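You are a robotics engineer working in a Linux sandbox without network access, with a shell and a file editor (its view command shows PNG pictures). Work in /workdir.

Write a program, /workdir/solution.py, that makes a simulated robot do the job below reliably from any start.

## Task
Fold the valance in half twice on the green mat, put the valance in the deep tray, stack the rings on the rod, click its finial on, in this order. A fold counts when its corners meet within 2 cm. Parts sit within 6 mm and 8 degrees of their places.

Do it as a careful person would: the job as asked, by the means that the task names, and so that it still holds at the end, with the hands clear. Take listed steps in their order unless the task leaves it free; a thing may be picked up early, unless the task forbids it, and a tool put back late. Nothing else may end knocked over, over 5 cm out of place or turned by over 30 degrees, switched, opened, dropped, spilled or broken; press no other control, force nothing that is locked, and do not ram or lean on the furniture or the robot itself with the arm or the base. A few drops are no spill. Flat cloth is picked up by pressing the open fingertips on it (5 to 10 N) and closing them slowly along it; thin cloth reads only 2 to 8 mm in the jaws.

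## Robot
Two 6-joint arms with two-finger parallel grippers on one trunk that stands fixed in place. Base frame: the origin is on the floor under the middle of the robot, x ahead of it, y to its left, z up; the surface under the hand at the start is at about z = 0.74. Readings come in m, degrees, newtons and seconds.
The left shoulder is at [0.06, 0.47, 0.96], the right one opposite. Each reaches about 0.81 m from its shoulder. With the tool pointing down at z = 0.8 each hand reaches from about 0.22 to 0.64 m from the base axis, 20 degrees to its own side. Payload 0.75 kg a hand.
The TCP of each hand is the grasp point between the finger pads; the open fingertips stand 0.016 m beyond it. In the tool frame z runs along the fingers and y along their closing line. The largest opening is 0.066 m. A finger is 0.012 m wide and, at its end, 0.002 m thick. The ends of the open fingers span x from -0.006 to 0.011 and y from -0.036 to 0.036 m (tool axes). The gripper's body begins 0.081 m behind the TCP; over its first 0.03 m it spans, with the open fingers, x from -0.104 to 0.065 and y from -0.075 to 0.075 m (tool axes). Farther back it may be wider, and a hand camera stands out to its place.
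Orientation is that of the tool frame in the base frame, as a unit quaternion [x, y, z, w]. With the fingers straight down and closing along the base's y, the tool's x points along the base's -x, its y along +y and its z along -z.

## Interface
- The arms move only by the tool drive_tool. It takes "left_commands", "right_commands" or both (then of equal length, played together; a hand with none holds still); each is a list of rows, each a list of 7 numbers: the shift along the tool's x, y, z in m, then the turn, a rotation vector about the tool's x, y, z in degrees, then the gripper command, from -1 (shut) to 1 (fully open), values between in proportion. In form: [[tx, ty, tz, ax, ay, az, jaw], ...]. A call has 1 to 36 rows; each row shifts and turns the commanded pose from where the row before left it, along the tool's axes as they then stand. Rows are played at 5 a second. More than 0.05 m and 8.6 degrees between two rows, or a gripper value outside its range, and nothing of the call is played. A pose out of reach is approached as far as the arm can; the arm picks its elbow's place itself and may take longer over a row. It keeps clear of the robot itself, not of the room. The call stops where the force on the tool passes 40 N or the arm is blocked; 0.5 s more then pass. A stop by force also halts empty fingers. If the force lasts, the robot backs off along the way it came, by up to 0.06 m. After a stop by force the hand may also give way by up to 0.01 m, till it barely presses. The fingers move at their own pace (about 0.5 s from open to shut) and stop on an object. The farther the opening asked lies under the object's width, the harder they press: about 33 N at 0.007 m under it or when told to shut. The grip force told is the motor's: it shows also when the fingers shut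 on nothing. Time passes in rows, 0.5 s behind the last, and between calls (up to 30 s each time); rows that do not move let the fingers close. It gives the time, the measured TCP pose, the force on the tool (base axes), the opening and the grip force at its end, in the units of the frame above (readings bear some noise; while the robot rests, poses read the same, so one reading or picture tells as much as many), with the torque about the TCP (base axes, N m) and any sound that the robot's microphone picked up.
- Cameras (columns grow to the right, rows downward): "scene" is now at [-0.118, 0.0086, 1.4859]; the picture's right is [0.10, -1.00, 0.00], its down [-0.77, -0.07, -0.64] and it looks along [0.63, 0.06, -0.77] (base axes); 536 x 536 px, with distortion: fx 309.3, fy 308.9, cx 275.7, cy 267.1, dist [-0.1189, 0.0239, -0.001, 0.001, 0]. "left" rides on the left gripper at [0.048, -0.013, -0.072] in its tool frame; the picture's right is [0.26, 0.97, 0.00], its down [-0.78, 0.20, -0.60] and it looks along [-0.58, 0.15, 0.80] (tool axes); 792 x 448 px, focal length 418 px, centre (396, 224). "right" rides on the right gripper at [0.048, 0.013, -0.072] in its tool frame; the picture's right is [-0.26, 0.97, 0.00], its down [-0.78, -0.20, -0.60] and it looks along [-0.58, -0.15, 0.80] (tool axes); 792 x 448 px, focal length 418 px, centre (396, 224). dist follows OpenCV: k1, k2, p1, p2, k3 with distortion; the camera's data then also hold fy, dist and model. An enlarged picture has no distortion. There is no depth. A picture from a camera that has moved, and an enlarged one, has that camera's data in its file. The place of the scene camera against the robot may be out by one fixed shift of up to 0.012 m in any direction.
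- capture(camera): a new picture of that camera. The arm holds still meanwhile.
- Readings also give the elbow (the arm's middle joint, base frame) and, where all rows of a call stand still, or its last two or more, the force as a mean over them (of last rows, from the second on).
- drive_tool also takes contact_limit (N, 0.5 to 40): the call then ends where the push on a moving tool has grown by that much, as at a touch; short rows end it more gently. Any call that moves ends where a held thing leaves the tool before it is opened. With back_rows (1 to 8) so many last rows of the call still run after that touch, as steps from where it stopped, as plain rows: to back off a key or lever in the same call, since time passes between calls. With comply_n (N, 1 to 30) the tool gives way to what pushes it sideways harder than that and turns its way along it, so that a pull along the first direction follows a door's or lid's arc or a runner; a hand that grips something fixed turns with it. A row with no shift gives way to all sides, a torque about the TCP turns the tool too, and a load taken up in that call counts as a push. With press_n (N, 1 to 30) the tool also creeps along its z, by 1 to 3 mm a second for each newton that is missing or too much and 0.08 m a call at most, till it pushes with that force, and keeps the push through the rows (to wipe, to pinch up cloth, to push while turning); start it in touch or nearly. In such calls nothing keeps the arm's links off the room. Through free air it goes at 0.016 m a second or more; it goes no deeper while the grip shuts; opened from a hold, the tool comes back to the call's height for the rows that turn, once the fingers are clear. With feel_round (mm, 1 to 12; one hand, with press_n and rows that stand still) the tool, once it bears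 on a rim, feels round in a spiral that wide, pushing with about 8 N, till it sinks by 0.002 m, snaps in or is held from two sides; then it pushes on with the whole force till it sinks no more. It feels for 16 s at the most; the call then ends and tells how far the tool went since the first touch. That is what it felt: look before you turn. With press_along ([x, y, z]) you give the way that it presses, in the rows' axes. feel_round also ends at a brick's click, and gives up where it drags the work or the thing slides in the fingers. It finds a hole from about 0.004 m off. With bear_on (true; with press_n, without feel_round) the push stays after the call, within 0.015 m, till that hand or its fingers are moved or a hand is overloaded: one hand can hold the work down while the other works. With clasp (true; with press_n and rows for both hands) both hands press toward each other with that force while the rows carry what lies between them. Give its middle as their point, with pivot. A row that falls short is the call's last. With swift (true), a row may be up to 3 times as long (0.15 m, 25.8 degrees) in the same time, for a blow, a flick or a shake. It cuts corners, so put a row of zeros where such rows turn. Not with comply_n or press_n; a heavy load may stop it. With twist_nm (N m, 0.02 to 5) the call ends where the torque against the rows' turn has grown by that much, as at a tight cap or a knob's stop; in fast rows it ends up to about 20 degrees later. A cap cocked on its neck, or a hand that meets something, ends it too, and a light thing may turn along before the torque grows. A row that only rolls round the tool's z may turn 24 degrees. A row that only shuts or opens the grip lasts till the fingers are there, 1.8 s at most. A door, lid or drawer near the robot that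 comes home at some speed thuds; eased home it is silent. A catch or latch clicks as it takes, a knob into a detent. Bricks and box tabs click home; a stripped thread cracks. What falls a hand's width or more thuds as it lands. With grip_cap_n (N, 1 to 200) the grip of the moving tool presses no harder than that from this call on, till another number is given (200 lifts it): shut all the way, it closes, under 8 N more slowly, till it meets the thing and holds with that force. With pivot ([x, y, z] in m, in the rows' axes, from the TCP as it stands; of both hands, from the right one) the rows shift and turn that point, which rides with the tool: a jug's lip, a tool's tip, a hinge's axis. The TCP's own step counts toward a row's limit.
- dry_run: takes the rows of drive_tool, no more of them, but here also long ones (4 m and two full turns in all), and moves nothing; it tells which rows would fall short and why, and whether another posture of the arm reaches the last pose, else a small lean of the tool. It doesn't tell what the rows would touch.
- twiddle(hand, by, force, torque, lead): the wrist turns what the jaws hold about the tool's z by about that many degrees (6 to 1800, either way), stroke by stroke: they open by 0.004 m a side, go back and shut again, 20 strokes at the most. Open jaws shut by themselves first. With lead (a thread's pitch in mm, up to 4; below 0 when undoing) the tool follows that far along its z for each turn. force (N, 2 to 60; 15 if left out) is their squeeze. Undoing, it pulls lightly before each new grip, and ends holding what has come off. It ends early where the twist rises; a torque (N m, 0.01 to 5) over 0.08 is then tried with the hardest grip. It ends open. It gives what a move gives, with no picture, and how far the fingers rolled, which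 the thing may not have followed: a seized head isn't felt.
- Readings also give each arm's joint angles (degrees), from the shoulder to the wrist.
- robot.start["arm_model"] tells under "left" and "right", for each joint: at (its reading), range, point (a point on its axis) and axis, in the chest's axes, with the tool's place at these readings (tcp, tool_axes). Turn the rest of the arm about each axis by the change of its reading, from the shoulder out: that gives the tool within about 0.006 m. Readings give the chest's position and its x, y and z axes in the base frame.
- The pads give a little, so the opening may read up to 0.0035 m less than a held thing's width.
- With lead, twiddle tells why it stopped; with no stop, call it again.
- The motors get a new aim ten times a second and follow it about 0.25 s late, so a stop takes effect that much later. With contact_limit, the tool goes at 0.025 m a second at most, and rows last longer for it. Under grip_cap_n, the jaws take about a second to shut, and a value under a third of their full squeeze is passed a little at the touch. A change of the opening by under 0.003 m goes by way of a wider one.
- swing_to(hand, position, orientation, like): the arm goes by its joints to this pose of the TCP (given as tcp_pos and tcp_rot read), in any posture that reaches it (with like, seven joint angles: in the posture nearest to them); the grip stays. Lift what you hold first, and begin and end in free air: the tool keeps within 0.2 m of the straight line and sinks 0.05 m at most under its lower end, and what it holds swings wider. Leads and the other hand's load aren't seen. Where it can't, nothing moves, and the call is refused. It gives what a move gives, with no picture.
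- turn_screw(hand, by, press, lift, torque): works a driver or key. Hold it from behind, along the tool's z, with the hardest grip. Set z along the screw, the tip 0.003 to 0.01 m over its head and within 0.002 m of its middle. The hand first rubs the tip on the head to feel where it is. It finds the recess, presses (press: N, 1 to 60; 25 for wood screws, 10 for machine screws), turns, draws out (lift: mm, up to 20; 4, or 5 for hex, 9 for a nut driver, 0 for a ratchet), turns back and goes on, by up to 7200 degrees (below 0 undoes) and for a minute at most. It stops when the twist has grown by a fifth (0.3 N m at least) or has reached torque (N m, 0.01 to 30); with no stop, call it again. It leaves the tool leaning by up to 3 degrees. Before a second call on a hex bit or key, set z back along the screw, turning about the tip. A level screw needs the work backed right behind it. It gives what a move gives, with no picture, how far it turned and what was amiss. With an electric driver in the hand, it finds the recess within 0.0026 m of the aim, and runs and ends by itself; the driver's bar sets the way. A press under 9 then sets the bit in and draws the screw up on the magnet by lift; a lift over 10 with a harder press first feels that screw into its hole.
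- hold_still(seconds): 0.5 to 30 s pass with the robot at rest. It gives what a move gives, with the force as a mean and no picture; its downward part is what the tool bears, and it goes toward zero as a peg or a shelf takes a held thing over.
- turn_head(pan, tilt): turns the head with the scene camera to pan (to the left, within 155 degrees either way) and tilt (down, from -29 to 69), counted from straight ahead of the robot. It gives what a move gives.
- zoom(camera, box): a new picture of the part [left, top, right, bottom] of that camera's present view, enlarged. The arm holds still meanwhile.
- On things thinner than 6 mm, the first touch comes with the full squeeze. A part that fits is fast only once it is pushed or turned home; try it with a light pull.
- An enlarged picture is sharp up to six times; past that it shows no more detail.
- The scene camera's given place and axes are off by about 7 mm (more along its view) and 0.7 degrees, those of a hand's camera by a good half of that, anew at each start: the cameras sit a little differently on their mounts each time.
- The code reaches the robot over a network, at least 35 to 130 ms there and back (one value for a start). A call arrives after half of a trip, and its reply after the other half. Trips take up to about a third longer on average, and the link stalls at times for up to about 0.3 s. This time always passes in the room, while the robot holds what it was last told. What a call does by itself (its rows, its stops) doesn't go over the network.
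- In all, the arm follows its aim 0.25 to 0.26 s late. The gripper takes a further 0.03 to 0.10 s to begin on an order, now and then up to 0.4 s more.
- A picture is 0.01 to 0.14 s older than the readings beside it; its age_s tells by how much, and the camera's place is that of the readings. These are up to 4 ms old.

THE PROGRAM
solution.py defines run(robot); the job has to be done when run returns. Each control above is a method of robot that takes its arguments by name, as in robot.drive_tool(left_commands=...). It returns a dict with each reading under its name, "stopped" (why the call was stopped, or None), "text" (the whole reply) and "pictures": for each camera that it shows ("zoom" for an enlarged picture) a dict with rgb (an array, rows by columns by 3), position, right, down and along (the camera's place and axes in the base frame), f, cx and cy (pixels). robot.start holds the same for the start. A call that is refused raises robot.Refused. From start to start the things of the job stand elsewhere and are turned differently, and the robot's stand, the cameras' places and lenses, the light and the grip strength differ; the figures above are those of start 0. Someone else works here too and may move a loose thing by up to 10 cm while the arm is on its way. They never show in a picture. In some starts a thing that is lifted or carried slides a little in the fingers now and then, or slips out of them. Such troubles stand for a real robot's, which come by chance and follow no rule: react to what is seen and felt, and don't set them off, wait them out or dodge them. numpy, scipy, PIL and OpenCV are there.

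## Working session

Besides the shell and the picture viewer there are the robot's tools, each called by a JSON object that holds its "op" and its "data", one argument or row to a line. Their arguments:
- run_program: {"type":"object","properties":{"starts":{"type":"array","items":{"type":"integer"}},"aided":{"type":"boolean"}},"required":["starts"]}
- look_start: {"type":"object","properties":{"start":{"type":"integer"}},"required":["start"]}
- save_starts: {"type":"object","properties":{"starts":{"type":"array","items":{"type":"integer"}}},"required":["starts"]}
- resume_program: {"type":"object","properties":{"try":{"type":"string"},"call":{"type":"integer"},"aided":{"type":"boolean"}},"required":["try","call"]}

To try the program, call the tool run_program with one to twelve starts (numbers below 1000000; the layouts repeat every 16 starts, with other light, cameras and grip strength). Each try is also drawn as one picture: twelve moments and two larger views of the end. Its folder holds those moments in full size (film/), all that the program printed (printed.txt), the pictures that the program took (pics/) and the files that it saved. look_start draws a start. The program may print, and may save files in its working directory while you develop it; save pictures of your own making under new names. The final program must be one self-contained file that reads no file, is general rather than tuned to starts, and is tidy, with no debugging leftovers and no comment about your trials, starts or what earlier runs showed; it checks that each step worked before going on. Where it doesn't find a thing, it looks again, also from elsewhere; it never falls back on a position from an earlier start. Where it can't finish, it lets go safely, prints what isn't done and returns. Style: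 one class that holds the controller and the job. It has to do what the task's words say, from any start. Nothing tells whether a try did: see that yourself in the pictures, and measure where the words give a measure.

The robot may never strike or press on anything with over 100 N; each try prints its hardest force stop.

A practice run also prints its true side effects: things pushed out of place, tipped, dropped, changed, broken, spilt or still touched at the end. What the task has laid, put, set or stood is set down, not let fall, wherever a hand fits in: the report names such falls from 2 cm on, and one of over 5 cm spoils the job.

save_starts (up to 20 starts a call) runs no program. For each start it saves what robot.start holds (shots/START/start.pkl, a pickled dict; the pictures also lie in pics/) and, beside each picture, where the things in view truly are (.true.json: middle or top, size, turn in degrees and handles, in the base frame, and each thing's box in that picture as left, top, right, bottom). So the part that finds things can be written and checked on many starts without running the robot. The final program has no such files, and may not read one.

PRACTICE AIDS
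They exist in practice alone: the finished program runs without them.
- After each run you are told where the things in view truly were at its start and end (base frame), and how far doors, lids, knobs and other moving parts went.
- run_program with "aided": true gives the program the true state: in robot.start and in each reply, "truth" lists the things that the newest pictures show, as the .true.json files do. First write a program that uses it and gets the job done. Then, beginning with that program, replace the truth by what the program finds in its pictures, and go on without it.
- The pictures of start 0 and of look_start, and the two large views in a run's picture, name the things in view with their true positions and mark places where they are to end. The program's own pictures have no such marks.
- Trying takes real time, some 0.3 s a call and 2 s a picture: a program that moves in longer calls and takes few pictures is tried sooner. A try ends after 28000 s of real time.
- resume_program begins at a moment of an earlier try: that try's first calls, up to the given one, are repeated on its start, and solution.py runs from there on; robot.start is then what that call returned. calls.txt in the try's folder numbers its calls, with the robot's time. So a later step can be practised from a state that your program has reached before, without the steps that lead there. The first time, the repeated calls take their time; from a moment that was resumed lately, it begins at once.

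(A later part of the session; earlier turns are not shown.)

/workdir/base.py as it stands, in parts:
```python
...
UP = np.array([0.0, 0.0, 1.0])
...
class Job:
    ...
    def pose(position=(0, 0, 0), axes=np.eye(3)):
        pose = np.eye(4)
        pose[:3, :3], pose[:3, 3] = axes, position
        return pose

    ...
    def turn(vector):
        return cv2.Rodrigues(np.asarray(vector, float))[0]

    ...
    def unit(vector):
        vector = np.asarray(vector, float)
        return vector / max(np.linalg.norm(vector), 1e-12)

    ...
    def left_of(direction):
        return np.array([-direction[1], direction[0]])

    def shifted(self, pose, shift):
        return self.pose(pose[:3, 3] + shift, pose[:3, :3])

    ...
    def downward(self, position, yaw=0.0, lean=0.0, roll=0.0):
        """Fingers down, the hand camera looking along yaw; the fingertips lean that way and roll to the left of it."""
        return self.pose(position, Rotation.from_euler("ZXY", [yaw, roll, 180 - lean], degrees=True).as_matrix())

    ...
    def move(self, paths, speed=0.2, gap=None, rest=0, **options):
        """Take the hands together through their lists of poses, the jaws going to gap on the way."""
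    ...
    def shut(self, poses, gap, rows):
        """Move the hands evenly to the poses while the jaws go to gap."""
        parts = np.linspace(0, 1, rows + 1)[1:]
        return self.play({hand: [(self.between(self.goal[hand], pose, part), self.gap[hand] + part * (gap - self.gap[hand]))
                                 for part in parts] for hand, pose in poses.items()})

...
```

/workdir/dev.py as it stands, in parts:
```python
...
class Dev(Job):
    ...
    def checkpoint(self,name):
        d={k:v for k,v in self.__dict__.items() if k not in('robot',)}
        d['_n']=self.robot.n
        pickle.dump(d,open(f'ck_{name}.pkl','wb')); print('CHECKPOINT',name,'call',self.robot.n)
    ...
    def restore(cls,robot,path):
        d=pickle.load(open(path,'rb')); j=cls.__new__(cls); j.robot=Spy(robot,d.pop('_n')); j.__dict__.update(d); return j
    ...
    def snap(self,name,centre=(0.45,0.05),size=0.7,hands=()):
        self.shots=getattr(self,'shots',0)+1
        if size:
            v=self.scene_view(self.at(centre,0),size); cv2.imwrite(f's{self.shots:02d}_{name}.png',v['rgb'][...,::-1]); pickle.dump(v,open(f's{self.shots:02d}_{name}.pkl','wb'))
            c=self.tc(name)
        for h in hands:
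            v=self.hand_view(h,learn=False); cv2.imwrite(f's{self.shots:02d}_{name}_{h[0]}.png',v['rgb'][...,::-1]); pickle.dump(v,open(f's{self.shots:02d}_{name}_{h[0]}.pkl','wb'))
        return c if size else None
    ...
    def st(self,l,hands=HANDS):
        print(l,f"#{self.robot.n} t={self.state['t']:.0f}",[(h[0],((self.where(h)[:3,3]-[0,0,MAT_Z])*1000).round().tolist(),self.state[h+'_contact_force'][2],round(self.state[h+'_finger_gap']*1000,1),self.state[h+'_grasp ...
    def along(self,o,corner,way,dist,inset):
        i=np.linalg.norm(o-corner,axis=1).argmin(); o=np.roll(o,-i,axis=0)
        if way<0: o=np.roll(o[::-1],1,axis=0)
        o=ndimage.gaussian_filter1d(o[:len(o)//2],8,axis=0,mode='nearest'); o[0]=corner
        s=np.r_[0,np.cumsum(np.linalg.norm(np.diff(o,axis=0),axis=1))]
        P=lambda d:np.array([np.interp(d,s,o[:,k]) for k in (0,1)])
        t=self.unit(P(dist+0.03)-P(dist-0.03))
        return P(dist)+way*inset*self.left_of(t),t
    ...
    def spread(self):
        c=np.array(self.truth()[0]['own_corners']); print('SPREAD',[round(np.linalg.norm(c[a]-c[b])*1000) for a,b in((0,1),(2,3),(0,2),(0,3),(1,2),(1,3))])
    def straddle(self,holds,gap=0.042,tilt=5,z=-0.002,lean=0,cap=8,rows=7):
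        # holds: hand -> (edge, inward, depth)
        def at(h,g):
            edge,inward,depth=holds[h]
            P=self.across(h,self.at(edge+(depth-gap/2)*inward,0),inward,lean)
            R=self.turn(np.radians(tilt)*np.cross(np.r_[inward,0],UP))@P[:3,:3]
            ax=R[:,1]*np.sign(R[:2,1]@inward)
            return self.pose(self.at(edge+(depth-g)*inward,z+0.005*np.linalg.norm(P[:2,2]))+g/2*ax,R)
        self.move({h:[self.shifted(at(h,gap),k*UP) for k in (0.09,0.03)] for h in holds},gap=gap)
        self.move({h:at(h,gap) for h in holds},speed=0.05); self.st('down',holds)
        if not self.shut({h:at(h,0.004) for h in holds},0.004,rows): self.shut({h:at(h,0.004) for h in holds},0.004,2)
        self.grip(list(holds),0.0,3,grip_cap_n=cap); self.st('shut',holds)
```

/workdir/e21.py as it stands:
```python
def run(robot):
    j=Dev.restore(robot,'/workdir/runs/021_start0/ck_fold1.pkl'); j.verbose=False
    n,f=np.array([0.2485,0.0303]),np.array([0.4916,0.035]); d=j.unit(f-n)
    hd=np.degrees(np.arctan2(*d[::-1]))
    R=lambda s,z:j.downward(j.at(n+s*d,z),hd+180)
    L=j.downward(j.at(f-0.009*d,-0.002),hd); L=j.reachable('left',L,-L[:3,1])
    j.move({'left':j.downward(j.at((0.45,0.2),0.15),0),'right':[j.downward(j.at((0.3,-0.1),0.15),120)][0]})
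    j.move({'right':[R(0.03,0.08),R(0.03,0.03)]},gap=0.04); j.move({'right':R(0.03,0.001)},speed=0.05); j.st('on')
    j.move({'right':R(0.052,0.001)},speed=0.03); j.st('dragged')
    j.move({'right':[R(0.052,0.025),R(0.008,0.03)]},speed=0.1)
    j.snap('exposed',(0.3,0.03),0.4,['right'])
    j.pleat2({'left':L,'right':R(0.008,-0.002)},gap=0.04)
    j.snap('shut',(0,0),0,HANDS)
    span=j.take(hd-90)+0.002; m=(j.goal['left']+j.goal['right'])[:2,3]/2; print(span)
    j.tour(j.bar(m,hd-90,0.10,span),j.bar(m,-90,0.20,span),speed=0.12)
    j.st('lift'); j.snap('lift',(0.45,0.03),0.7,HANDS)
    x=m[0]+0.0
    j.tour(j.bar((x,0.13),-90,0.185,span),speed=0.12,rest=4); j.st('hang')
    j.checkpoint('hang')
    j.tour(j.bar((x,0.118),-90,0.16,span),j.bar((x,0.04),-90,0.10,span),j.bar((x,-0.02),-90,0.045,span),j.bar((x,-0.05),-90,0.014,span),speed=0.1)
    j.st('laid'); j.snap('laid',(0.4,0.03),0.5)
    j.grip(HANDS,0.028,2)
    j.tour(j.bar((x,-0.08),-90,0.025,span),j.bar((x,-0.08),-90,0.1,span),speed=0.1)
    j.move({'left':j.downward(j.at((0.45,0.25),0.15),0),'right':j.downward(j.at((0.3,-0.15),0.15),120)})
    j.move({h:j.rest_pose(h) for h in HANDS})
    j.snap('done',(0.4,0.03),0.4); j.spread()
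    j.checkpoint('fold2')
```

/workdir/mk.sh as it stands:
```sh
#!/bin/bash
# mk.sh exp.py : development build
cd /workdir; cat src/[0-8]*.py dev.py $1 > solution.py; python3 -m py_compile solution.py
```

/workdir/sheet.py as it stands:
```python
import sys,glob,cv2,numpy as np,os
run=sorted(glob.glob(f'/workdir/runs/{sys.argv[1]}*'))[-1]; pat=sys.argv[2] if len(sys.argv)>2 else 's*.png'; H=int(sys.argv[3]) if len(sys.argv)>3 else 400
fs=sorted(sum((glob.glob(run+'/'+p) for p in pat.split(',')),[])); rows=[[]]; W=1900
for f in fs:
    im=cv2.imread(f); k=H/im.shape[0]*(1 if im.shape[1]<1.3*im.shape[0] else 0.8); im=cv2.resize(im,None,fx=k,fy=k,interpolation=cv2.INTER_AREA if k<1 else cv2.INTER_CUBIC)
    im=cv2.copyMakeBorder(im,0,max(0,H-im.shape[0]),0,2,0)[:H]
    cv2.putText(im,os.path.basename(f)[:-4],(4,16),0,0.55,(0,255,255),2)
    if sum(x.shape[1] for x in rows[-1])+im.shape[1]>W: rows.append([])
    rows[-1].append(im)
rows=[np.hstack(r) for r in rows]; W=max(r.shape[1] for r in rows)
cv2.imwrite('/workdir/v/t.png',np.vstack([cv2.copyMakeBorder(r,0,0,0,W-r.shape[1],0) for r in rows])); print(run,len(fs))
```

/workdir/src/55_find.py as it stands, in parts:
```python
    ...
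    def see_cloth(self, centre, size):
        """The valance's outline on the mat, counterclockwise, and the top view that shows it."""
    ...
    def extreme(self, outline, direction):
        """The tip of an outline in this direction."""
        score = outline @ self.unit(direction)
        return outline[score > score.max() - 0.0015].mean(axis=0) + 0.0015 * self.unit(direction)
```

{"op": "resume_program", "data": {
  "try": "021_start0",
  "call": 50,
  "aided": true
}}

```text
start 0: the program ran to its end; ended at 115 s after 25 calls; force stops 0; side effects: none; picture: runs/026_start0/film.png
truly, at the start (base frame, m): valance middle [0.434, 0.061, 0.746], its own corners [[0.379, 0.039, 0.742], [0.331, -0.185, 0.745], [0.425, 0.087, 0.754], [0.553, 0.305, 0.742]], 60% lying open; green mat top [0.612, 0.069, 0.74], turned -90.0 degrees; order tray top [0.427, -0.34, 0.745], turned -102.0 degrees; curtain ring rod middle [0.562, 0.37, 0.785], turned -88.0 degrees; curtain ring middle [0.291, 0.534, 0.745], turned 118.0 degrees; curtain ring middle [0.272, 0.398, 0.75], turned 27.0 degrees; curtain ring middle [0.337, 0.41, 0.75], turned -87.0 degrees; curtain ring middle [0.424, 0.552, 0.745], turned 167.0 degrees; curtain ring middle [0.554, 0.462, 0.745], turned -69.0 degrees; ball finial middle [0.478, 0.454, 0.755], turned -60.0 degrees; curtain ring tray middle [0.337, 0.375, 0.744], turned -87.0 degrees; deep tray middle [0.427, -0.34, 0.755], turned -102.0 degrees
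truly, at the end (base frame, m): valance middle [0.288, 0.064, 0.757], its own corners [[0.199, 0.103, 0.761], [0.197, 0.083, 0.762], [0.221, 0.107, 0.765], [0.19, 0.085, 0.766]], 18% lying open; green mat top [0.612, 0.069, 0.74], turned -90.0 degrees; order tray top [0.427, -0.34, 0.745], turned -102.0 degrees; curtain ring rod middle [0.562, 0.37, 0.785], turned -88.0 degrees; curtain ring middle [0.291, 0.534, 0.745], turned 118.0 degrees; curtain ring middle [0.272, 0.398, 0.75], turned 27.0 degrees; curtain ring middle [0.337, 0.41, 0.75], turned -87.0 degrees; curtain ring middle [0.424, 0.552, 0.745], turned 167.0 degrees; curtain ring middle [0.554, 0.462, 0.745], turned -69.0 degrees; ball finial middle [0.478, 0.454, 0.755], turned -60.0 degrees; curtain ring tray middle [0.337, 0.375, 0.744], turned -87.0 degrees; hem guide middle [0.275, -0.614, 0.748], turned -90.0 degrees; bobbin case middle [0.35, -0.57, 0.747], turned -90.0 degrees; deep tray middle [0.427, -0.34, 0.755], turned -102.0 degrees; wound bobbin middle [0.35, -0.64, 0.746], turned -90.0 degrees; bobbin cover middle [0.445, -0.575, 0.758], turned -90.0 degrees
on #53 t=86 [('l', [451.0, 199.0, 151.0], -0.9, 23.8, 0.0), ('r', [278.0, 31.0, 2.0], 4.8, 39.4, 0.1)]
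dragged #54 t=87 [('l', [451.0, 199.0, 151.0], -0.2, 23.8, 0.1), ('r', [296.0, 35.0, 2.0], 1.6, 39.4, 0.0)]
TRUTH exposed [[257, -146, 5], [261, -141, 1], [260, 215, 1], [257, 195, 2]] top 0.755 open 0.51 
down #59 t=92 [('l', [483.0, 31.0, 2.0], 2.7, 39.7, 0.2), ('r', [256.0, 33.0, 1.0], 7.4, 39.7, 0.1)]
shut #61 t=97 [('l', [486.0, 31.0, 2.0], 5.1, 8.1, 7.7), ('r', [258.0, 35.0, 1.0], 6.3, 2.7, 8.3)]
0.22814542973290694
#64 t=99 (8s) l n=10 at [483.8  31.8  46.6] err [0. 0. 0.] [0. 0. 0.] F [0.1, -1.0, 0.0] gap 0.0 7.0  stopped in row 4 (left hand): the held thing left the tool; the commanded pose is now the measured one
#64 t=99 (8s) r n=10 at [257.4  32.7  47.2] err [0. 0. 0.] [0. 0. 0.] F [0.1, 0.2, 1.7] gap 2.7 8.0  stopped in row 4 (left hand): the held thing left the tool; the commanded pose is now the measured one
lift #64 t=99 [('l', [484.0, 32.0, 47.0], 0.0, 0.0, 7.0), ('r', [257.0, 33.0, 47.0], 1.7, 2.7, 8.0)]
TRUTH lift [[250, -129, 5], [249, -116, 1], [243, 181, 1], [245, 166, 3]] top 0.801 open 0.45 
hang #68 t=102 [('l', [485.0, 131.0, 191.0], -0.2, 0.0, 7.2), ('r', [258.0, 131.0, 194.0], -1.1, 2.7, 7.8)]
CHECKPOINT hang call 68
laid #69 t=106 [('l', [487.0, -53.0, 23.0], 0.8, 0.0, 7.1), ('r', [255.0, -46.0, 18.0], -1.1, 2.7, 8.4)]
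TRUTH laid [[196, 96, 23], [195, 76, 22], [219, 100, 27], [188, 77, 28]] top 0.792 open 0.18 
TRUTH done [[197, 99, 21], [195, 79, 22], [219, 103, 25], [188, 81, 26]] top 0.791 open 0.18 
SPREAD [20, 38, 23, 21, 34, 8]
CHECKPOINT fold2 call 75
```

```bash
cd /workdir && python3 sheet.py 026 's*.png' 420
```

```text
/workdir/runs/026_start0 9
```

View /workdir/v/t.png

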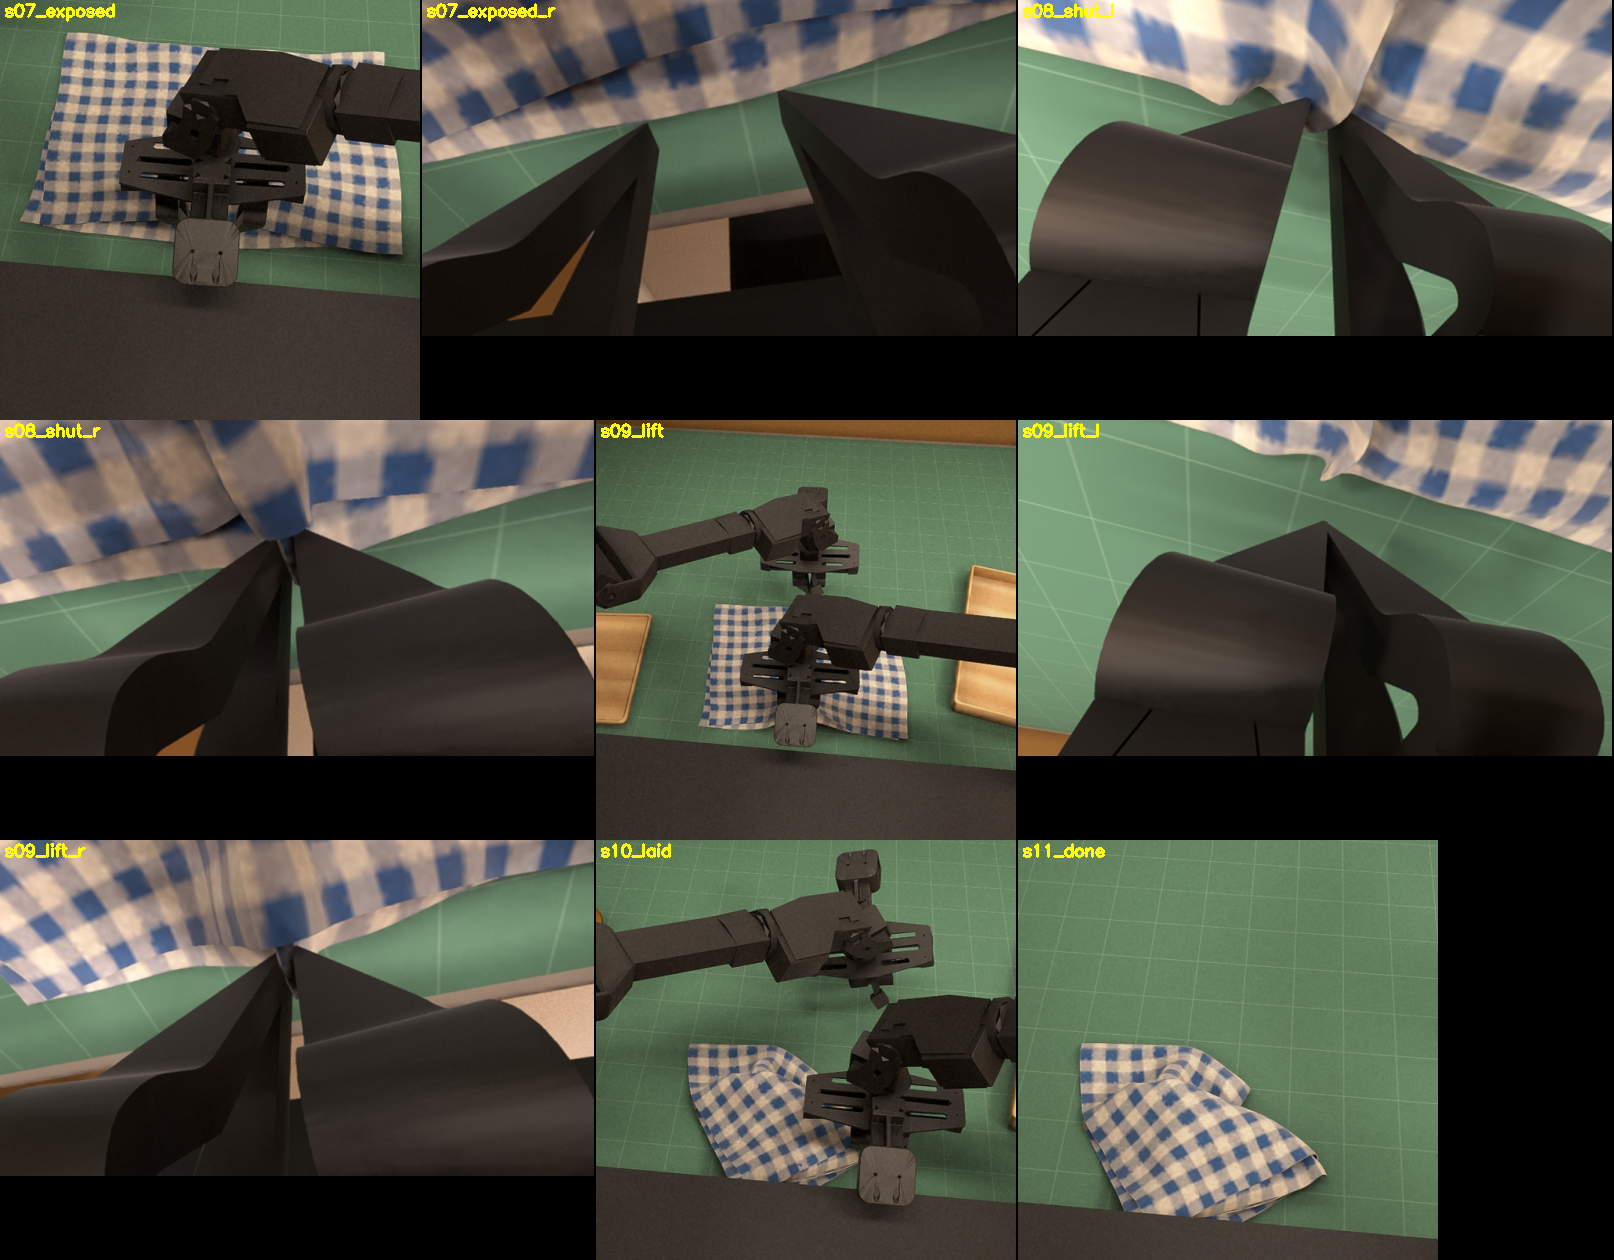

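```bash
cd /workdir && sed -i 's/f-0.009\*d/f-0.018*d/; s/j.snap(.exposed.,(0.3,0.03),0.4,\[.right.\])/pass/' e21.py && ./mk.sh e21.py
```

```text
(no output)
```

{"op": "resume_program", "data": {
  "try": "021_start0",
  "call": 50,
  "aided": true
}}

```text
start 0: the program ran to its end; ended at 115 s after 24 calls; force stops 0; side effects: none; picture: runs/027_start0/film.png
truly, at the start (base frame, m): valance middle [0.434, 0.061, 0.746], its own corners [[0.379, 0.039, 0.742], [0.331, -0.185, 0.745], [0.425, 0.087, 0.754], [0.553, 0.305, 0.742]], 60% lying open; green mat top [0.612, 0.069, 0.74], turned -90.0 degrees; order tray top [0.427, -0.34, 0.745], turned -102.0 degrees; curtain ring rod middle [0.562, 0.37, 0.785], turned -88.0 degrees; curtain ring middle [0.291, 0.534, 0.745], turned 118.0 degrees; curtain ring middle [0.272, 0.398, 0.75], turned 27.0 degrees; curtain ring middle [0.337, 0.41, 0.75], turned -87.0 degrees; curtain ring middle [0.424, 0.552, 0.745], turned 167.0 degrees; curtain ring middle [0.554, 0.462, 0.745], turned -69.0 degrees; ball finial middle [0.478, 0.454, 0.755], turned -60.0 degrees; curtain ring tray middle [0.337, 0.375, 0.744], turned -87.0 degrees; deep tray middle [0.427, -0.34, 0.755], turned -102.0 degrees
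truly, at the end (base frame, m): valance middle [0.466, 0.047, 0.763], its own corners [[0.482, 0.001, 0.741], [0.469, 0.006, 0.741], [0.415, 0.131, 0.741], [0.409, 0.114, 0.743]], 15% lying open; green mat top [0.612, 0.069, 0.74], turned -90.0 degrees; order tray top [0.427, -0.34, 0.745], turned -102.0 degrees; curtain ring rod middle [0.562, 0.37, 0.785], turned -88.0 degrees; curtain ring middle [0.291, 0.534, 0.745], turned 118.0 degrees; curtain ring middle [0.272, 0.398, 0.75], turned 27.0 degrees; curtain ring middle [0.337, 0.41, 0.75], turned -87.0 degrees; curtain ring middle [0.424, 0.552, 0.745], turned 167.0 degrees; curtain ring middle [0.554, 0.462, 0.745], turned -69.0 degrees; ball finial middle [0.478, 0.454, 0.755], turned -60.0 degrees; curtain ring tray middle [0.337, 0.375, 0.744], turned -87.0 degrees; hem guide middle [0.275, -0.614, 0.748], turned -90.0 degrees; bobbin case middle [0.35, -0.57, 0.747], turned -90.0 degrees; deep tray middle [0.427, -0.34, 0.755], turned -102.0 degrees; wound bobbin middle [0.35, -0.64, 0.746], turned -90.0 degrees; bobbin cover middle [0.445, -0.575, 0.758], turned -90.0 degrees
on #53 t=86 [('l', [451.0, 200.0, 150.0], -0.1, 23.8, 0.0), ('r', [278.0, 31.0, 2.0], 4.6, 39.4, 0.0)]
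dragged #54 t=87 [('l', [451.0, 200.0, 150.0], -0.8, 23.8, 0.0), ('r', [296.0, 35.0, 2.0], 3.1, 39.4, 0.1)]
down #57 t=92 [('l', [474.0, 30.0, 2.0], 3.8, 39.7, 0.1), ('r', [256.0, 31.0, 1.0], 7.7, 39.4, 0.0)]
#58 t=94 (11s) l n=6 at [476.7  31.7   1.9] err [0. 0. 0.] [0. 0. 0.] F [-0.4, 0.8, 3.1] gap 2.7 3.4 {'grip_cap_n': 200} stopped in row 6 (right hand): the held thing left the tool; the commanded pose is now the measured one
#58 t=94 (11s) r n=6 at [257.3  33.3   1.2] err [0. 0. 0.] [0. 0. 0.] F [0.0, 0.4, 2.3] gap 1.6 0.2 {'grip_cap_n': 200} stopped in row 6 (right hand): the held thing left the tool; the commanded pose is now the measured one
shut #60 t=96 [('l', [477.0, 32.0, 2.0], 2.8, 2.4, 7.4), ('r', [258.0, 34.0, 2.0], 1.8, 0.0, 25.2)]
0.22136581916351272
lift #63 t=99 [('l', [480.0, 32.0, 216.0], -1.4, 2.2, 7.2), ('r', [259.0, 33.0, 209.0], 0.0, 0.0, 25.9)]
TRUTH lift [[432, -47, 3], [426, -36, 1], [412, 127, 1], [410, 110, 3]] top 0.967 open 0.13 
hang #67 t=102 [('l', [478.0, 129.0, 199.0], -0.2, 2.2, 7.3), ('r', [258.0, 133.0, 204.0], 0.0, 0.0, 26.1)]
CHECKPOINT hang call 67
laid #68 t=106 [('l', [485.0, -53.0, 32.0], 0.3, 2.2, 7.7), ('r', [257.0, -43.0, 23.0], -1.2, 0.0, 25.5)]
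TRUTH laid [[480, -4, 1], [467, 2, 1], [413, 127, 1], [407, 110, 3]] top 0.81 open 0.15 
TRUTH done [[480, -3, 1], [467, 2, 1], [413, 127, 1], [407, 110, 3]] top 0.809 open 0.15 
SPREAD [14, 18, 146, 135, 136, 124]
CHECKPOINT fold2 call 74
```

```bash
cd /workdir && python3 sheet.py 027 's*.png' 420
```

```text
/workdir/runs/027_start0 7
```

View /workdir/v/t.png

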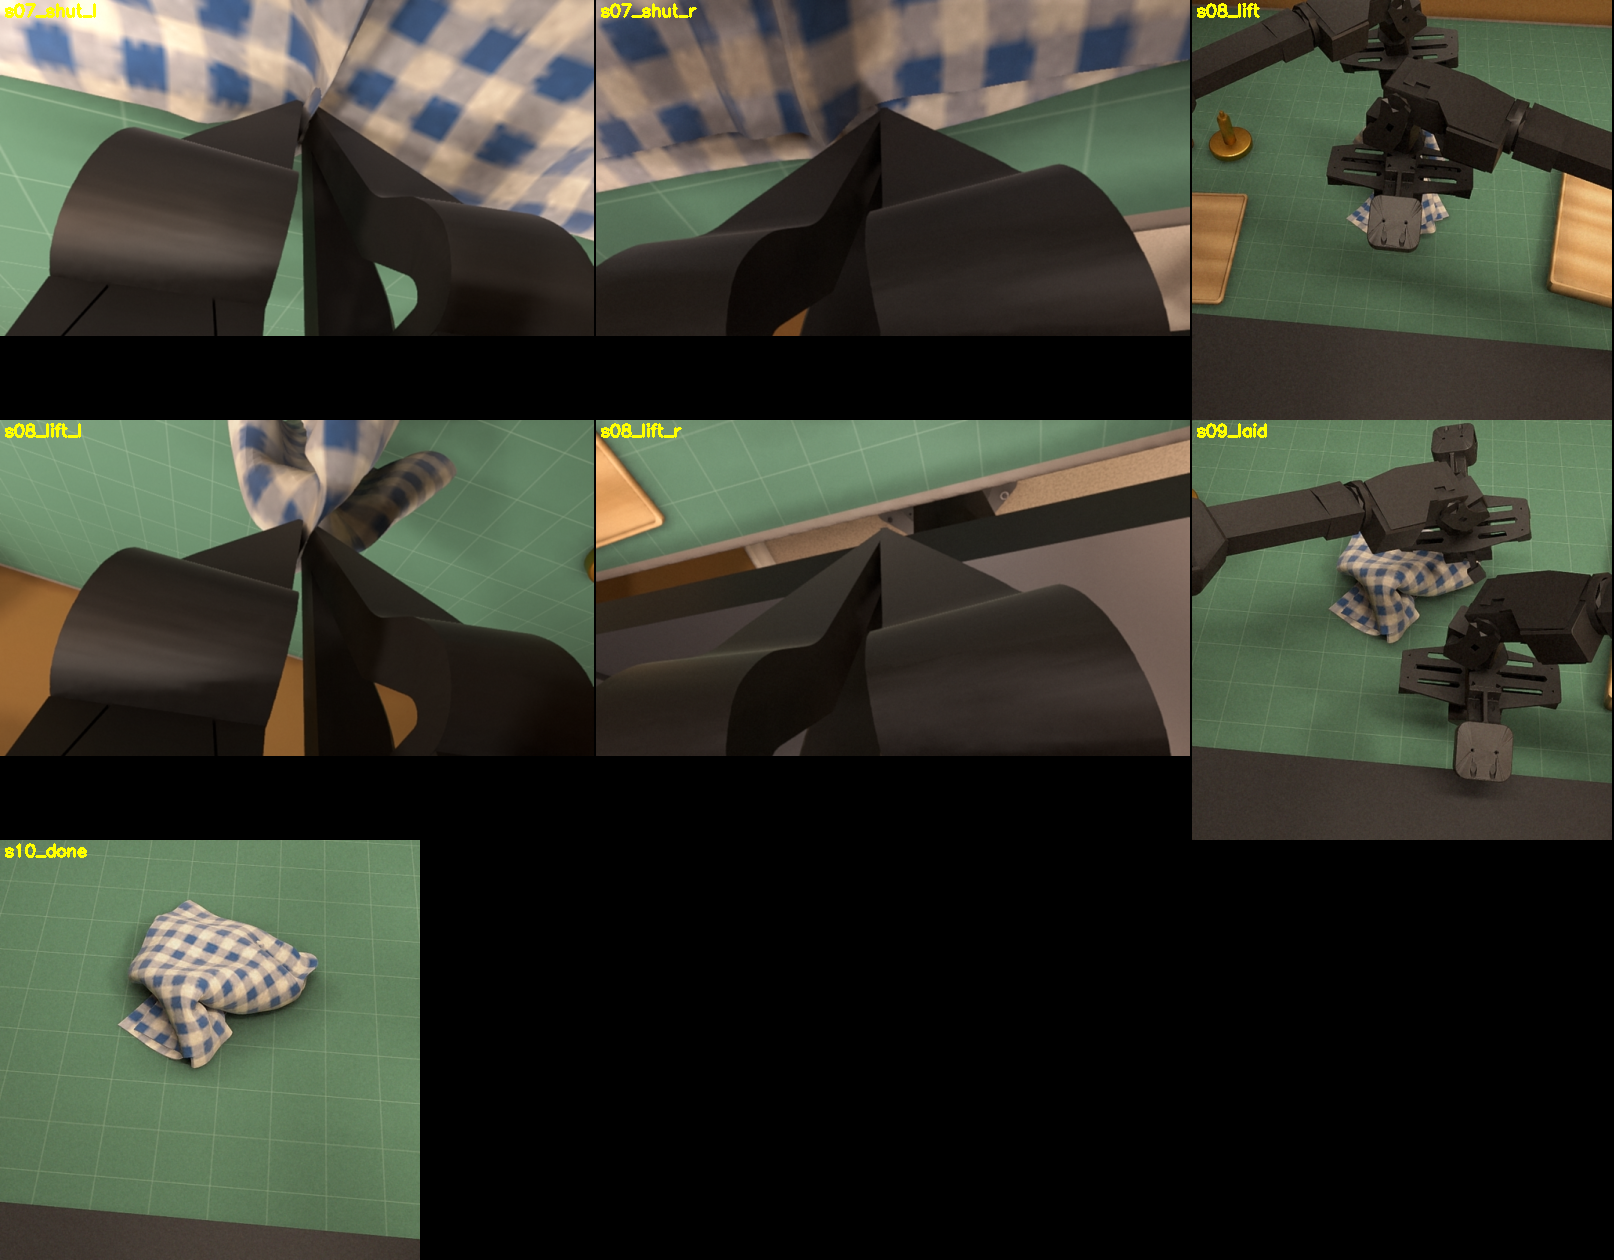

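```bash
cd /workdir && sed -i 's/R(0.052,/R(0.062,/g; s/R(0.008,/R(0.015,/g' e21.py && sed -i 's/^    span=j.take(hd-90)/    if min(j.state[h+"_finger_gap"] for h in HANDS)<0.0005: return\n    span=j.take(hd-90)/' e21.py && ./mk.sh e21.py
```

```text
(no output)
```

{"op": "resume_program", "data": {
  "try": "021_start0",
  "call": 50,
  "aided": true
}}

```text
start 0: the program ran to its end; ended at 116 s after 23 calls; force stops 0; side effects: none; picture: runs/028_start0/film.png
truly, at the start (base frame, m): valance middle [0.434, 0.061, 0.746], its own corners [[0.379, 0.039, 0.742], [0.331, -0.185, 0.745], [0.425, 0.087, 0.754], [0.553, 0.305, 0.742]], 60% lying open; green mat top [0.612, 0.069, 0.74], turned -90.0 degrees; order tray top [0.427, -0.34, 0.745], turned -102.0 degrees; curtain ring rod middle [0.562, 0.37, 0.785], turned -88.0 degrees; curtain ring middle [0.291, 0.534, 0.745], turned 118.0 degrees; curtain ring middle [0.272, 0.398, 0.75], turned 27.0 degrees; curtain ring middle [0.337, 0.41, 0.75], turned -87.0 degrees; curtain ring middle [0.424, 0.552, 0.745], turned 167.0 degrees; curtain ring middle [0.554, 0.462, 0.745], turned -69.0 degrees; ball finial middle [0.478, 0.454, 0.755], turned -60.0 degrees; curtain ring tray middle [0.337, 0.375, 0.744], turned -87.0 degrees; deep tray middle [0.427, -0.34, 0.755], turned -102.0 degrees
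truly, at the end (base frame, m): valance middle [0.376, 0.029, 0.745], its own corners [[0.268, 0.122, 0.741], [0.26, 0.112, 0.743], [0.258, 0.114, 0.744], [0.27, 0.11, 0.746]], 26% lying open; green mat top [0.612, 0.069, 0.74], turned -90.0 degrees; order tray top [0.427, -0.34, 0.745], turned -102.0 degrees; curtain ring rod middle [0.562, 0.37, 0.785], turned -88.0 degrees; curtain ring middle [0.291, 0.534, 0.745], turned 118.0 degrees; curtain ring middle [0.272, 0.398, 0.75], turned 27.0 degrees; curtain ring middle [0.337, 0.41, 0.75], turned -87.0 degrees; curtain ring middle [0.424, 0.552, 0.745], turned 167.0 degrees; curtain ring middle [0.554, 0.462, 0.745], turned -69.0 degrees; ball finial middle [0.478, 0.454, 0.755], turned -60.0 degrees; curtain ring tray middle [0.337, 0.375, 0.744], turned -87.0 degrees; hem guide middle [0.275, -0.614, 0.748], turned -90.0 degrees; bobbin case middle [0.35, -0.57, 0.747], turned -90.0 degrees; deep tray middle [0.427, -0.34, 0.755], turned -102.0 degrees; wound bobbin middle [0.35, -0.64, 0.746], turned -90.0 degrees; bobbin cover middle [0.445, -0.575, 0.758], turned -90.0 degrees
on #53 t=86 [('l', [451.0, 199.0, 151.0], -0.9, 23.8, 0.0), ('r', [277.0, 31.0, 2.0], 5.3, 39.4, 0.1)]
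dragged #54 t=87 [('l', [451.0, 199.0, 151.0], -0.2, 23.8, 0.1), ('r', [306.0, 35.0, 2.0], 1.8, 39.4, 0.0)]
down #57 t=92 [('l', [473.0, 32.0, 2.0], 4.6, 39.7, 0.3), ('r', [261.0, 30.0, 1.0], 7.4, 39.4, 0.0)]
shut #59 t=98 [('l', [475.0, 30.0, 2.0], 3.6, 2.4, 7.1), ('r', [264.0, 33.0, 1.0], 7.9, 2.4, 8.1)]
0.21214542973290695
lift #62 t=100 [('l', [474.0, 32.0, 201.0], -1.6, 2.4, 7.3), ('r', [265.0, 33.0, 198.0], -1.4, 2.4, 7.6)]
TRUTH lift [[267, 9, 21], [262, 17, 37], [268, 19, 33], [276, 53, 41]] top 0.954 open 0.09 
hang #66 t=103 [('l', [474.0, 130.0, 186.0], -0.7, 2.4, 6.6), ('r', [265.0, 132.0, 188.0], 0.5, 2.4, 7.5)]
CHECKPOINT hang call 66
laid #67 t=107 [('l', [474.0, -55.0, 17.0], 0.0, 2.4, 7.1), ('r', [262.0, -51.0, 13.0], -0.9, 2.4, 7.0)]
TRUTH laid [[266, 118, 1], [258, 107, 3], [256, 110, 4], [268, 106, 6]] top 0.77 open 0.26 
TRUTH done [[266, 118, 1], [258, 108, 3], [256, 110, 4], [268, 106, 6]] top 0.767 open 0.26 
SPREAD [13, 13, 13, 13, 3, 11]
CHECKPOINT fold2 call 73
```

```bash
cd /workdir && python3 sheet.py 028 's*.png' 420
```

```text
/workdir/runs/028_start0 7
```

View /workdir/v/t.png

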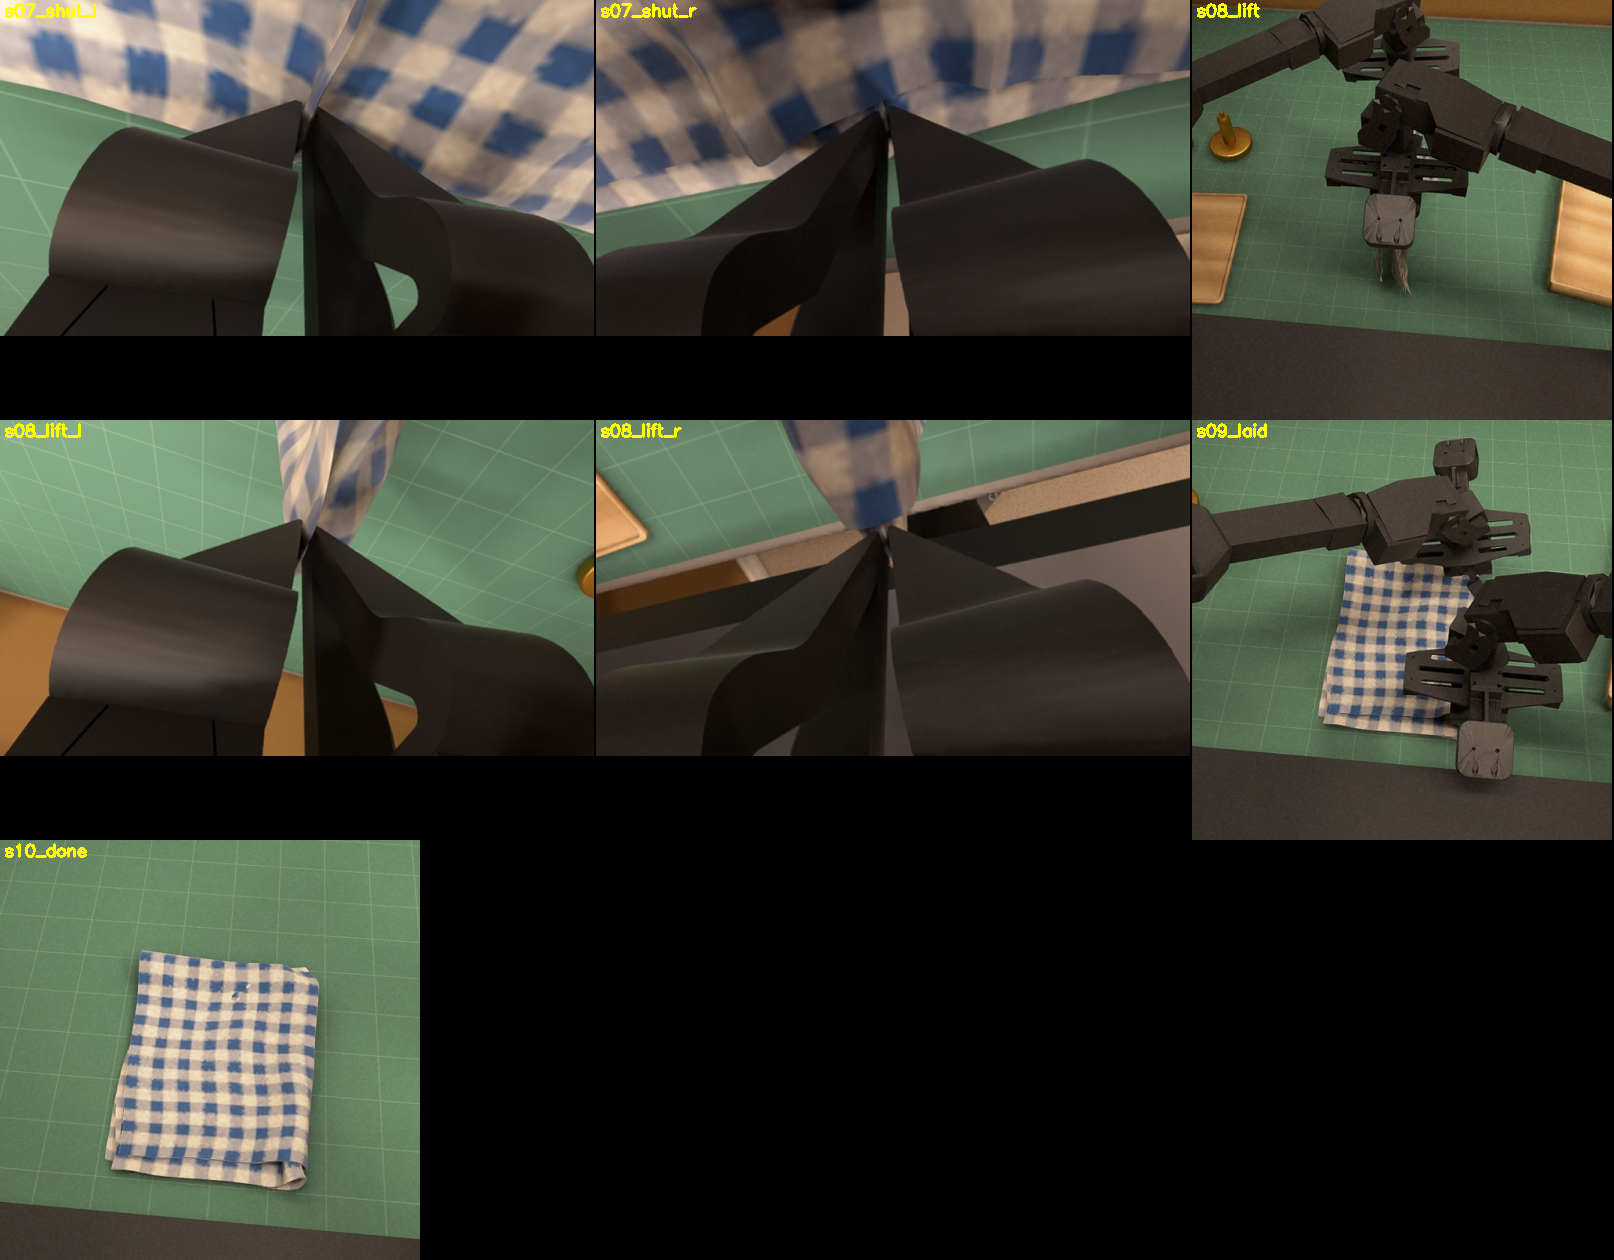

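```bash
cd /workdir && sed -i 's/if not self.shut({h:at(h,0.004) for h in holds},0.004,rows): self.shut/self.grip(list(holds),gap,1,grip_cap_n=200)\n        if not self.shut({h:at(h,0.004) for h in holds},0.004,rows): self.shut/' dev.py && cat > e22.py <<'EOF'
def run(robot):
    j=Dev.restore(robot,'/workdir/runs/028_start0/ck_fold2.pkl'); j.verbose=False
    k=j.see_cloth((0.38,0.03),0.4); o=k['outline']
    Q=[j.extreme(o,d) for d in ((-1,-1),(-1,1),(1,1),(1,-1))]; print(np.ravel(Q)*1000)
    p,t=j.along(o,Q[0],-1,np.linalg.norm(Q[3]-Q[0])/2,0); p2,t2=j.along(o,Q[0],1,np.linalg.norm(Q[3]-Q[0])/2,0); print(p,t,p2,t2)
    p=p2; inward=j.left_of(j.unit(Q[3]-Q[0])); h='right'
    j.straddle({h:(p,inward,0.032)},gap=0.046,tilt=5,z=0.0015,cap=12)
    j.snap('shut',(0,0),0,[h])
    G=j.goal[h]; T=np.array([0.425,-0.344]); w=np.array([np.cos(np.radians(-102)),np.sin(np.radians(-102))])
    R=j.turn(np.radians(-12)*UP)@G[:3,:3]
    j.move({h:j.shifted(G,[0,0,0.06])},speed=0.1); j.st('lift',[h]); j.snap('l1',(0.38,0.0),0.45)
    j.checkpoint('held')
    j.move({h:[j.shifted(G,[0,0.02,0.14]),j.shifted(G,[0,0.02,0.26])]},speed=0.12); j.st('lift',[h]); j.snap('l2',(0.42,0.0),0.6)
    j.move({h:j.pose(j.at(T-0.09*w,0.25),R)},speed=0.15,rest=4)
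    j.move({h:[j.pose(j.at(T+a*w,z),R) for a,z in ((-0.08,0.2),(0.0,0.13),(0.05,0.07),(0.075,0.02))]},speed=0.1); j.snap('laid',T,0.45)
    j.shut({h:j.shifted(j.goal[h],np.r_[0.014*w,0])},0.03,3)
    j.move({h:j.shifted(j.goal[h],[0,0,0.1])},speed=0.1)
    j.move({h:j.downward(j.at((0.35,-0.05),0.2),45)})
    j.snap('done',T,0.45); j.spread()
EOF
./mk.sh e22.py
```

```text
(no output)
```

{"op": "resume_program", "data": {
  "try": "028_start0",
  "call": 73,
  "aided": true
}}

```text
start 0: the program ran to its end; ended at 142 s after 19 calls; force stops 0; side effects: none; picture: runs/029_start0/film.png
truly, at the start (base frame, m): valance middle [0.434, 0.061, 0.746], its own corners [[0.379, 0.039, 0.742], [0.331, -0.185, 0.745], [0.425, 0.087, 0.754], [0.553, 0.305, 0.742]], 60% lying open; green mat top [0.612, 0.069, 0.74], turned -90.0 degrees; order tray top [0.427, -0.34, 0.745], turned -102.0 degrees; curtain ring rod middle [0.562, 0.37, 0.785], turned -88.0 degrees; curtain ring middle [0.291, 0.534, 0.745], turned 118.0 degrees; curtain ring middle [0.272, 0.398, 0.75], turned 27.0 degrees; curtain ring middle [0.337, 0.41, 0.75], turned -87.0 degrees; curtain ring middle [0.424, 0.552, 0.745], turned 167.0 degrees; curtain ring middle [0.554, 0.462, 0.745], turned -69.0 degrees; ball finial middle [0.478, 0.454, 0.755], turned -60.0 degrees; curtain ring tray middle [0.337, 0.375, 0.744], turned -87.0 degrees; deep tray middle [0.427, -0.34, 0.755], turned -102.0 degrees
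truly, at the end (base frame, m): valance middle [0.406, -0.348, 0.765], its own corners [[0.346, -0.285, 0.746], [0.355, -0.278, 0.747], [0.351, -0.25, 0.746], [0.392, -0.264, 0.752]], 17% lying open; green mat top [0.612, 0.069, 0.74], turned -90.0 degrees; curtain ring rod middle [0.562, 0.37, 0.785], turned -88.0 degrees; curtain ring middle [0.291, 0.534, 0.745], turned 118.0 degrees; curtain ring middle [0.272, 0.398, 0.75], turned 27.0 degrees; curtain ring middle [0.337, 0.41, 0.75], turned -87.0 degrees; curtain ring middle [0.424, 0.552, 0.745], turned 167.0 degrees; curtain ring middle [0.554, 0.462, 0.745], turned -69.0 degrees; ball finial middle [0.478, 0.454, 0.755], turned -60.0 degrees; curtain ring tray middle [0.337, 0.375, 0.744], turned -87.0 degrees; deep tray middle [0.427, -0.34, 0.755], turned -102.0 degrees
[259.  -56.3 258.4 112.4 509.6 114.6 498.8 -60.3]
[0.3 0.1] [0. 1.] [ 0.4 -0.1] [ 1.  -0.1]
down #76 t=121 [('r', [377.0, -55.0, 2.0], 0.9, 46.2, 0.0)]
#78 t=124 (11s) r n=7 at [385.3 -38.8   4.6] err [0. 0. 0.] [0. 0. 0.] F [0.4, -0.4, 1.5] gap 4.1 2.4  stopped in row 7 (right hand): the held thing left the tool; the commanded pose is now the measured one
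shut #80 t=126 [('r', [385.0, -38.0, 5.0], 1.4, 3.5, 11.0)]
lift #82 t=127 [('r', [382.0, -32.0, 73.0], -0.9, 3.5, 10.9)]
TRUTH l1 [[265, 104, 1], [257, 93, 4], [256, 83, 3], [268, 73, 6]] top 0.832 open 0.2 
CHECKPOINT held call 83
lift #84 t=130 [('r', [380.0, -18.0, 275.0], -0.2, 3.5, 11.3)]
TRUTH l2 [[298, -36, 89], [306, -25, 98], [319, 9, 106], [335, 24, 124]] top 1.031 open 0.09 
TRUTH laid [[344, -289, 6], [354, -282, 7], [350, -254, 6], [391, -267, 14]] top 0.803 open 0.16 
TRUTH done [[344, -289, 6], [353, -282, 7], [349, -254, 6], [390, -268, 12]] top 0.802 open 0.17 
SPREAD [11, 44, 35, 51, 28, 40]
```

```bash
cd /workdir && python3 sheet.py 029 's*.png' 480
```

```text
/workdir/runs/029_start0 5
```

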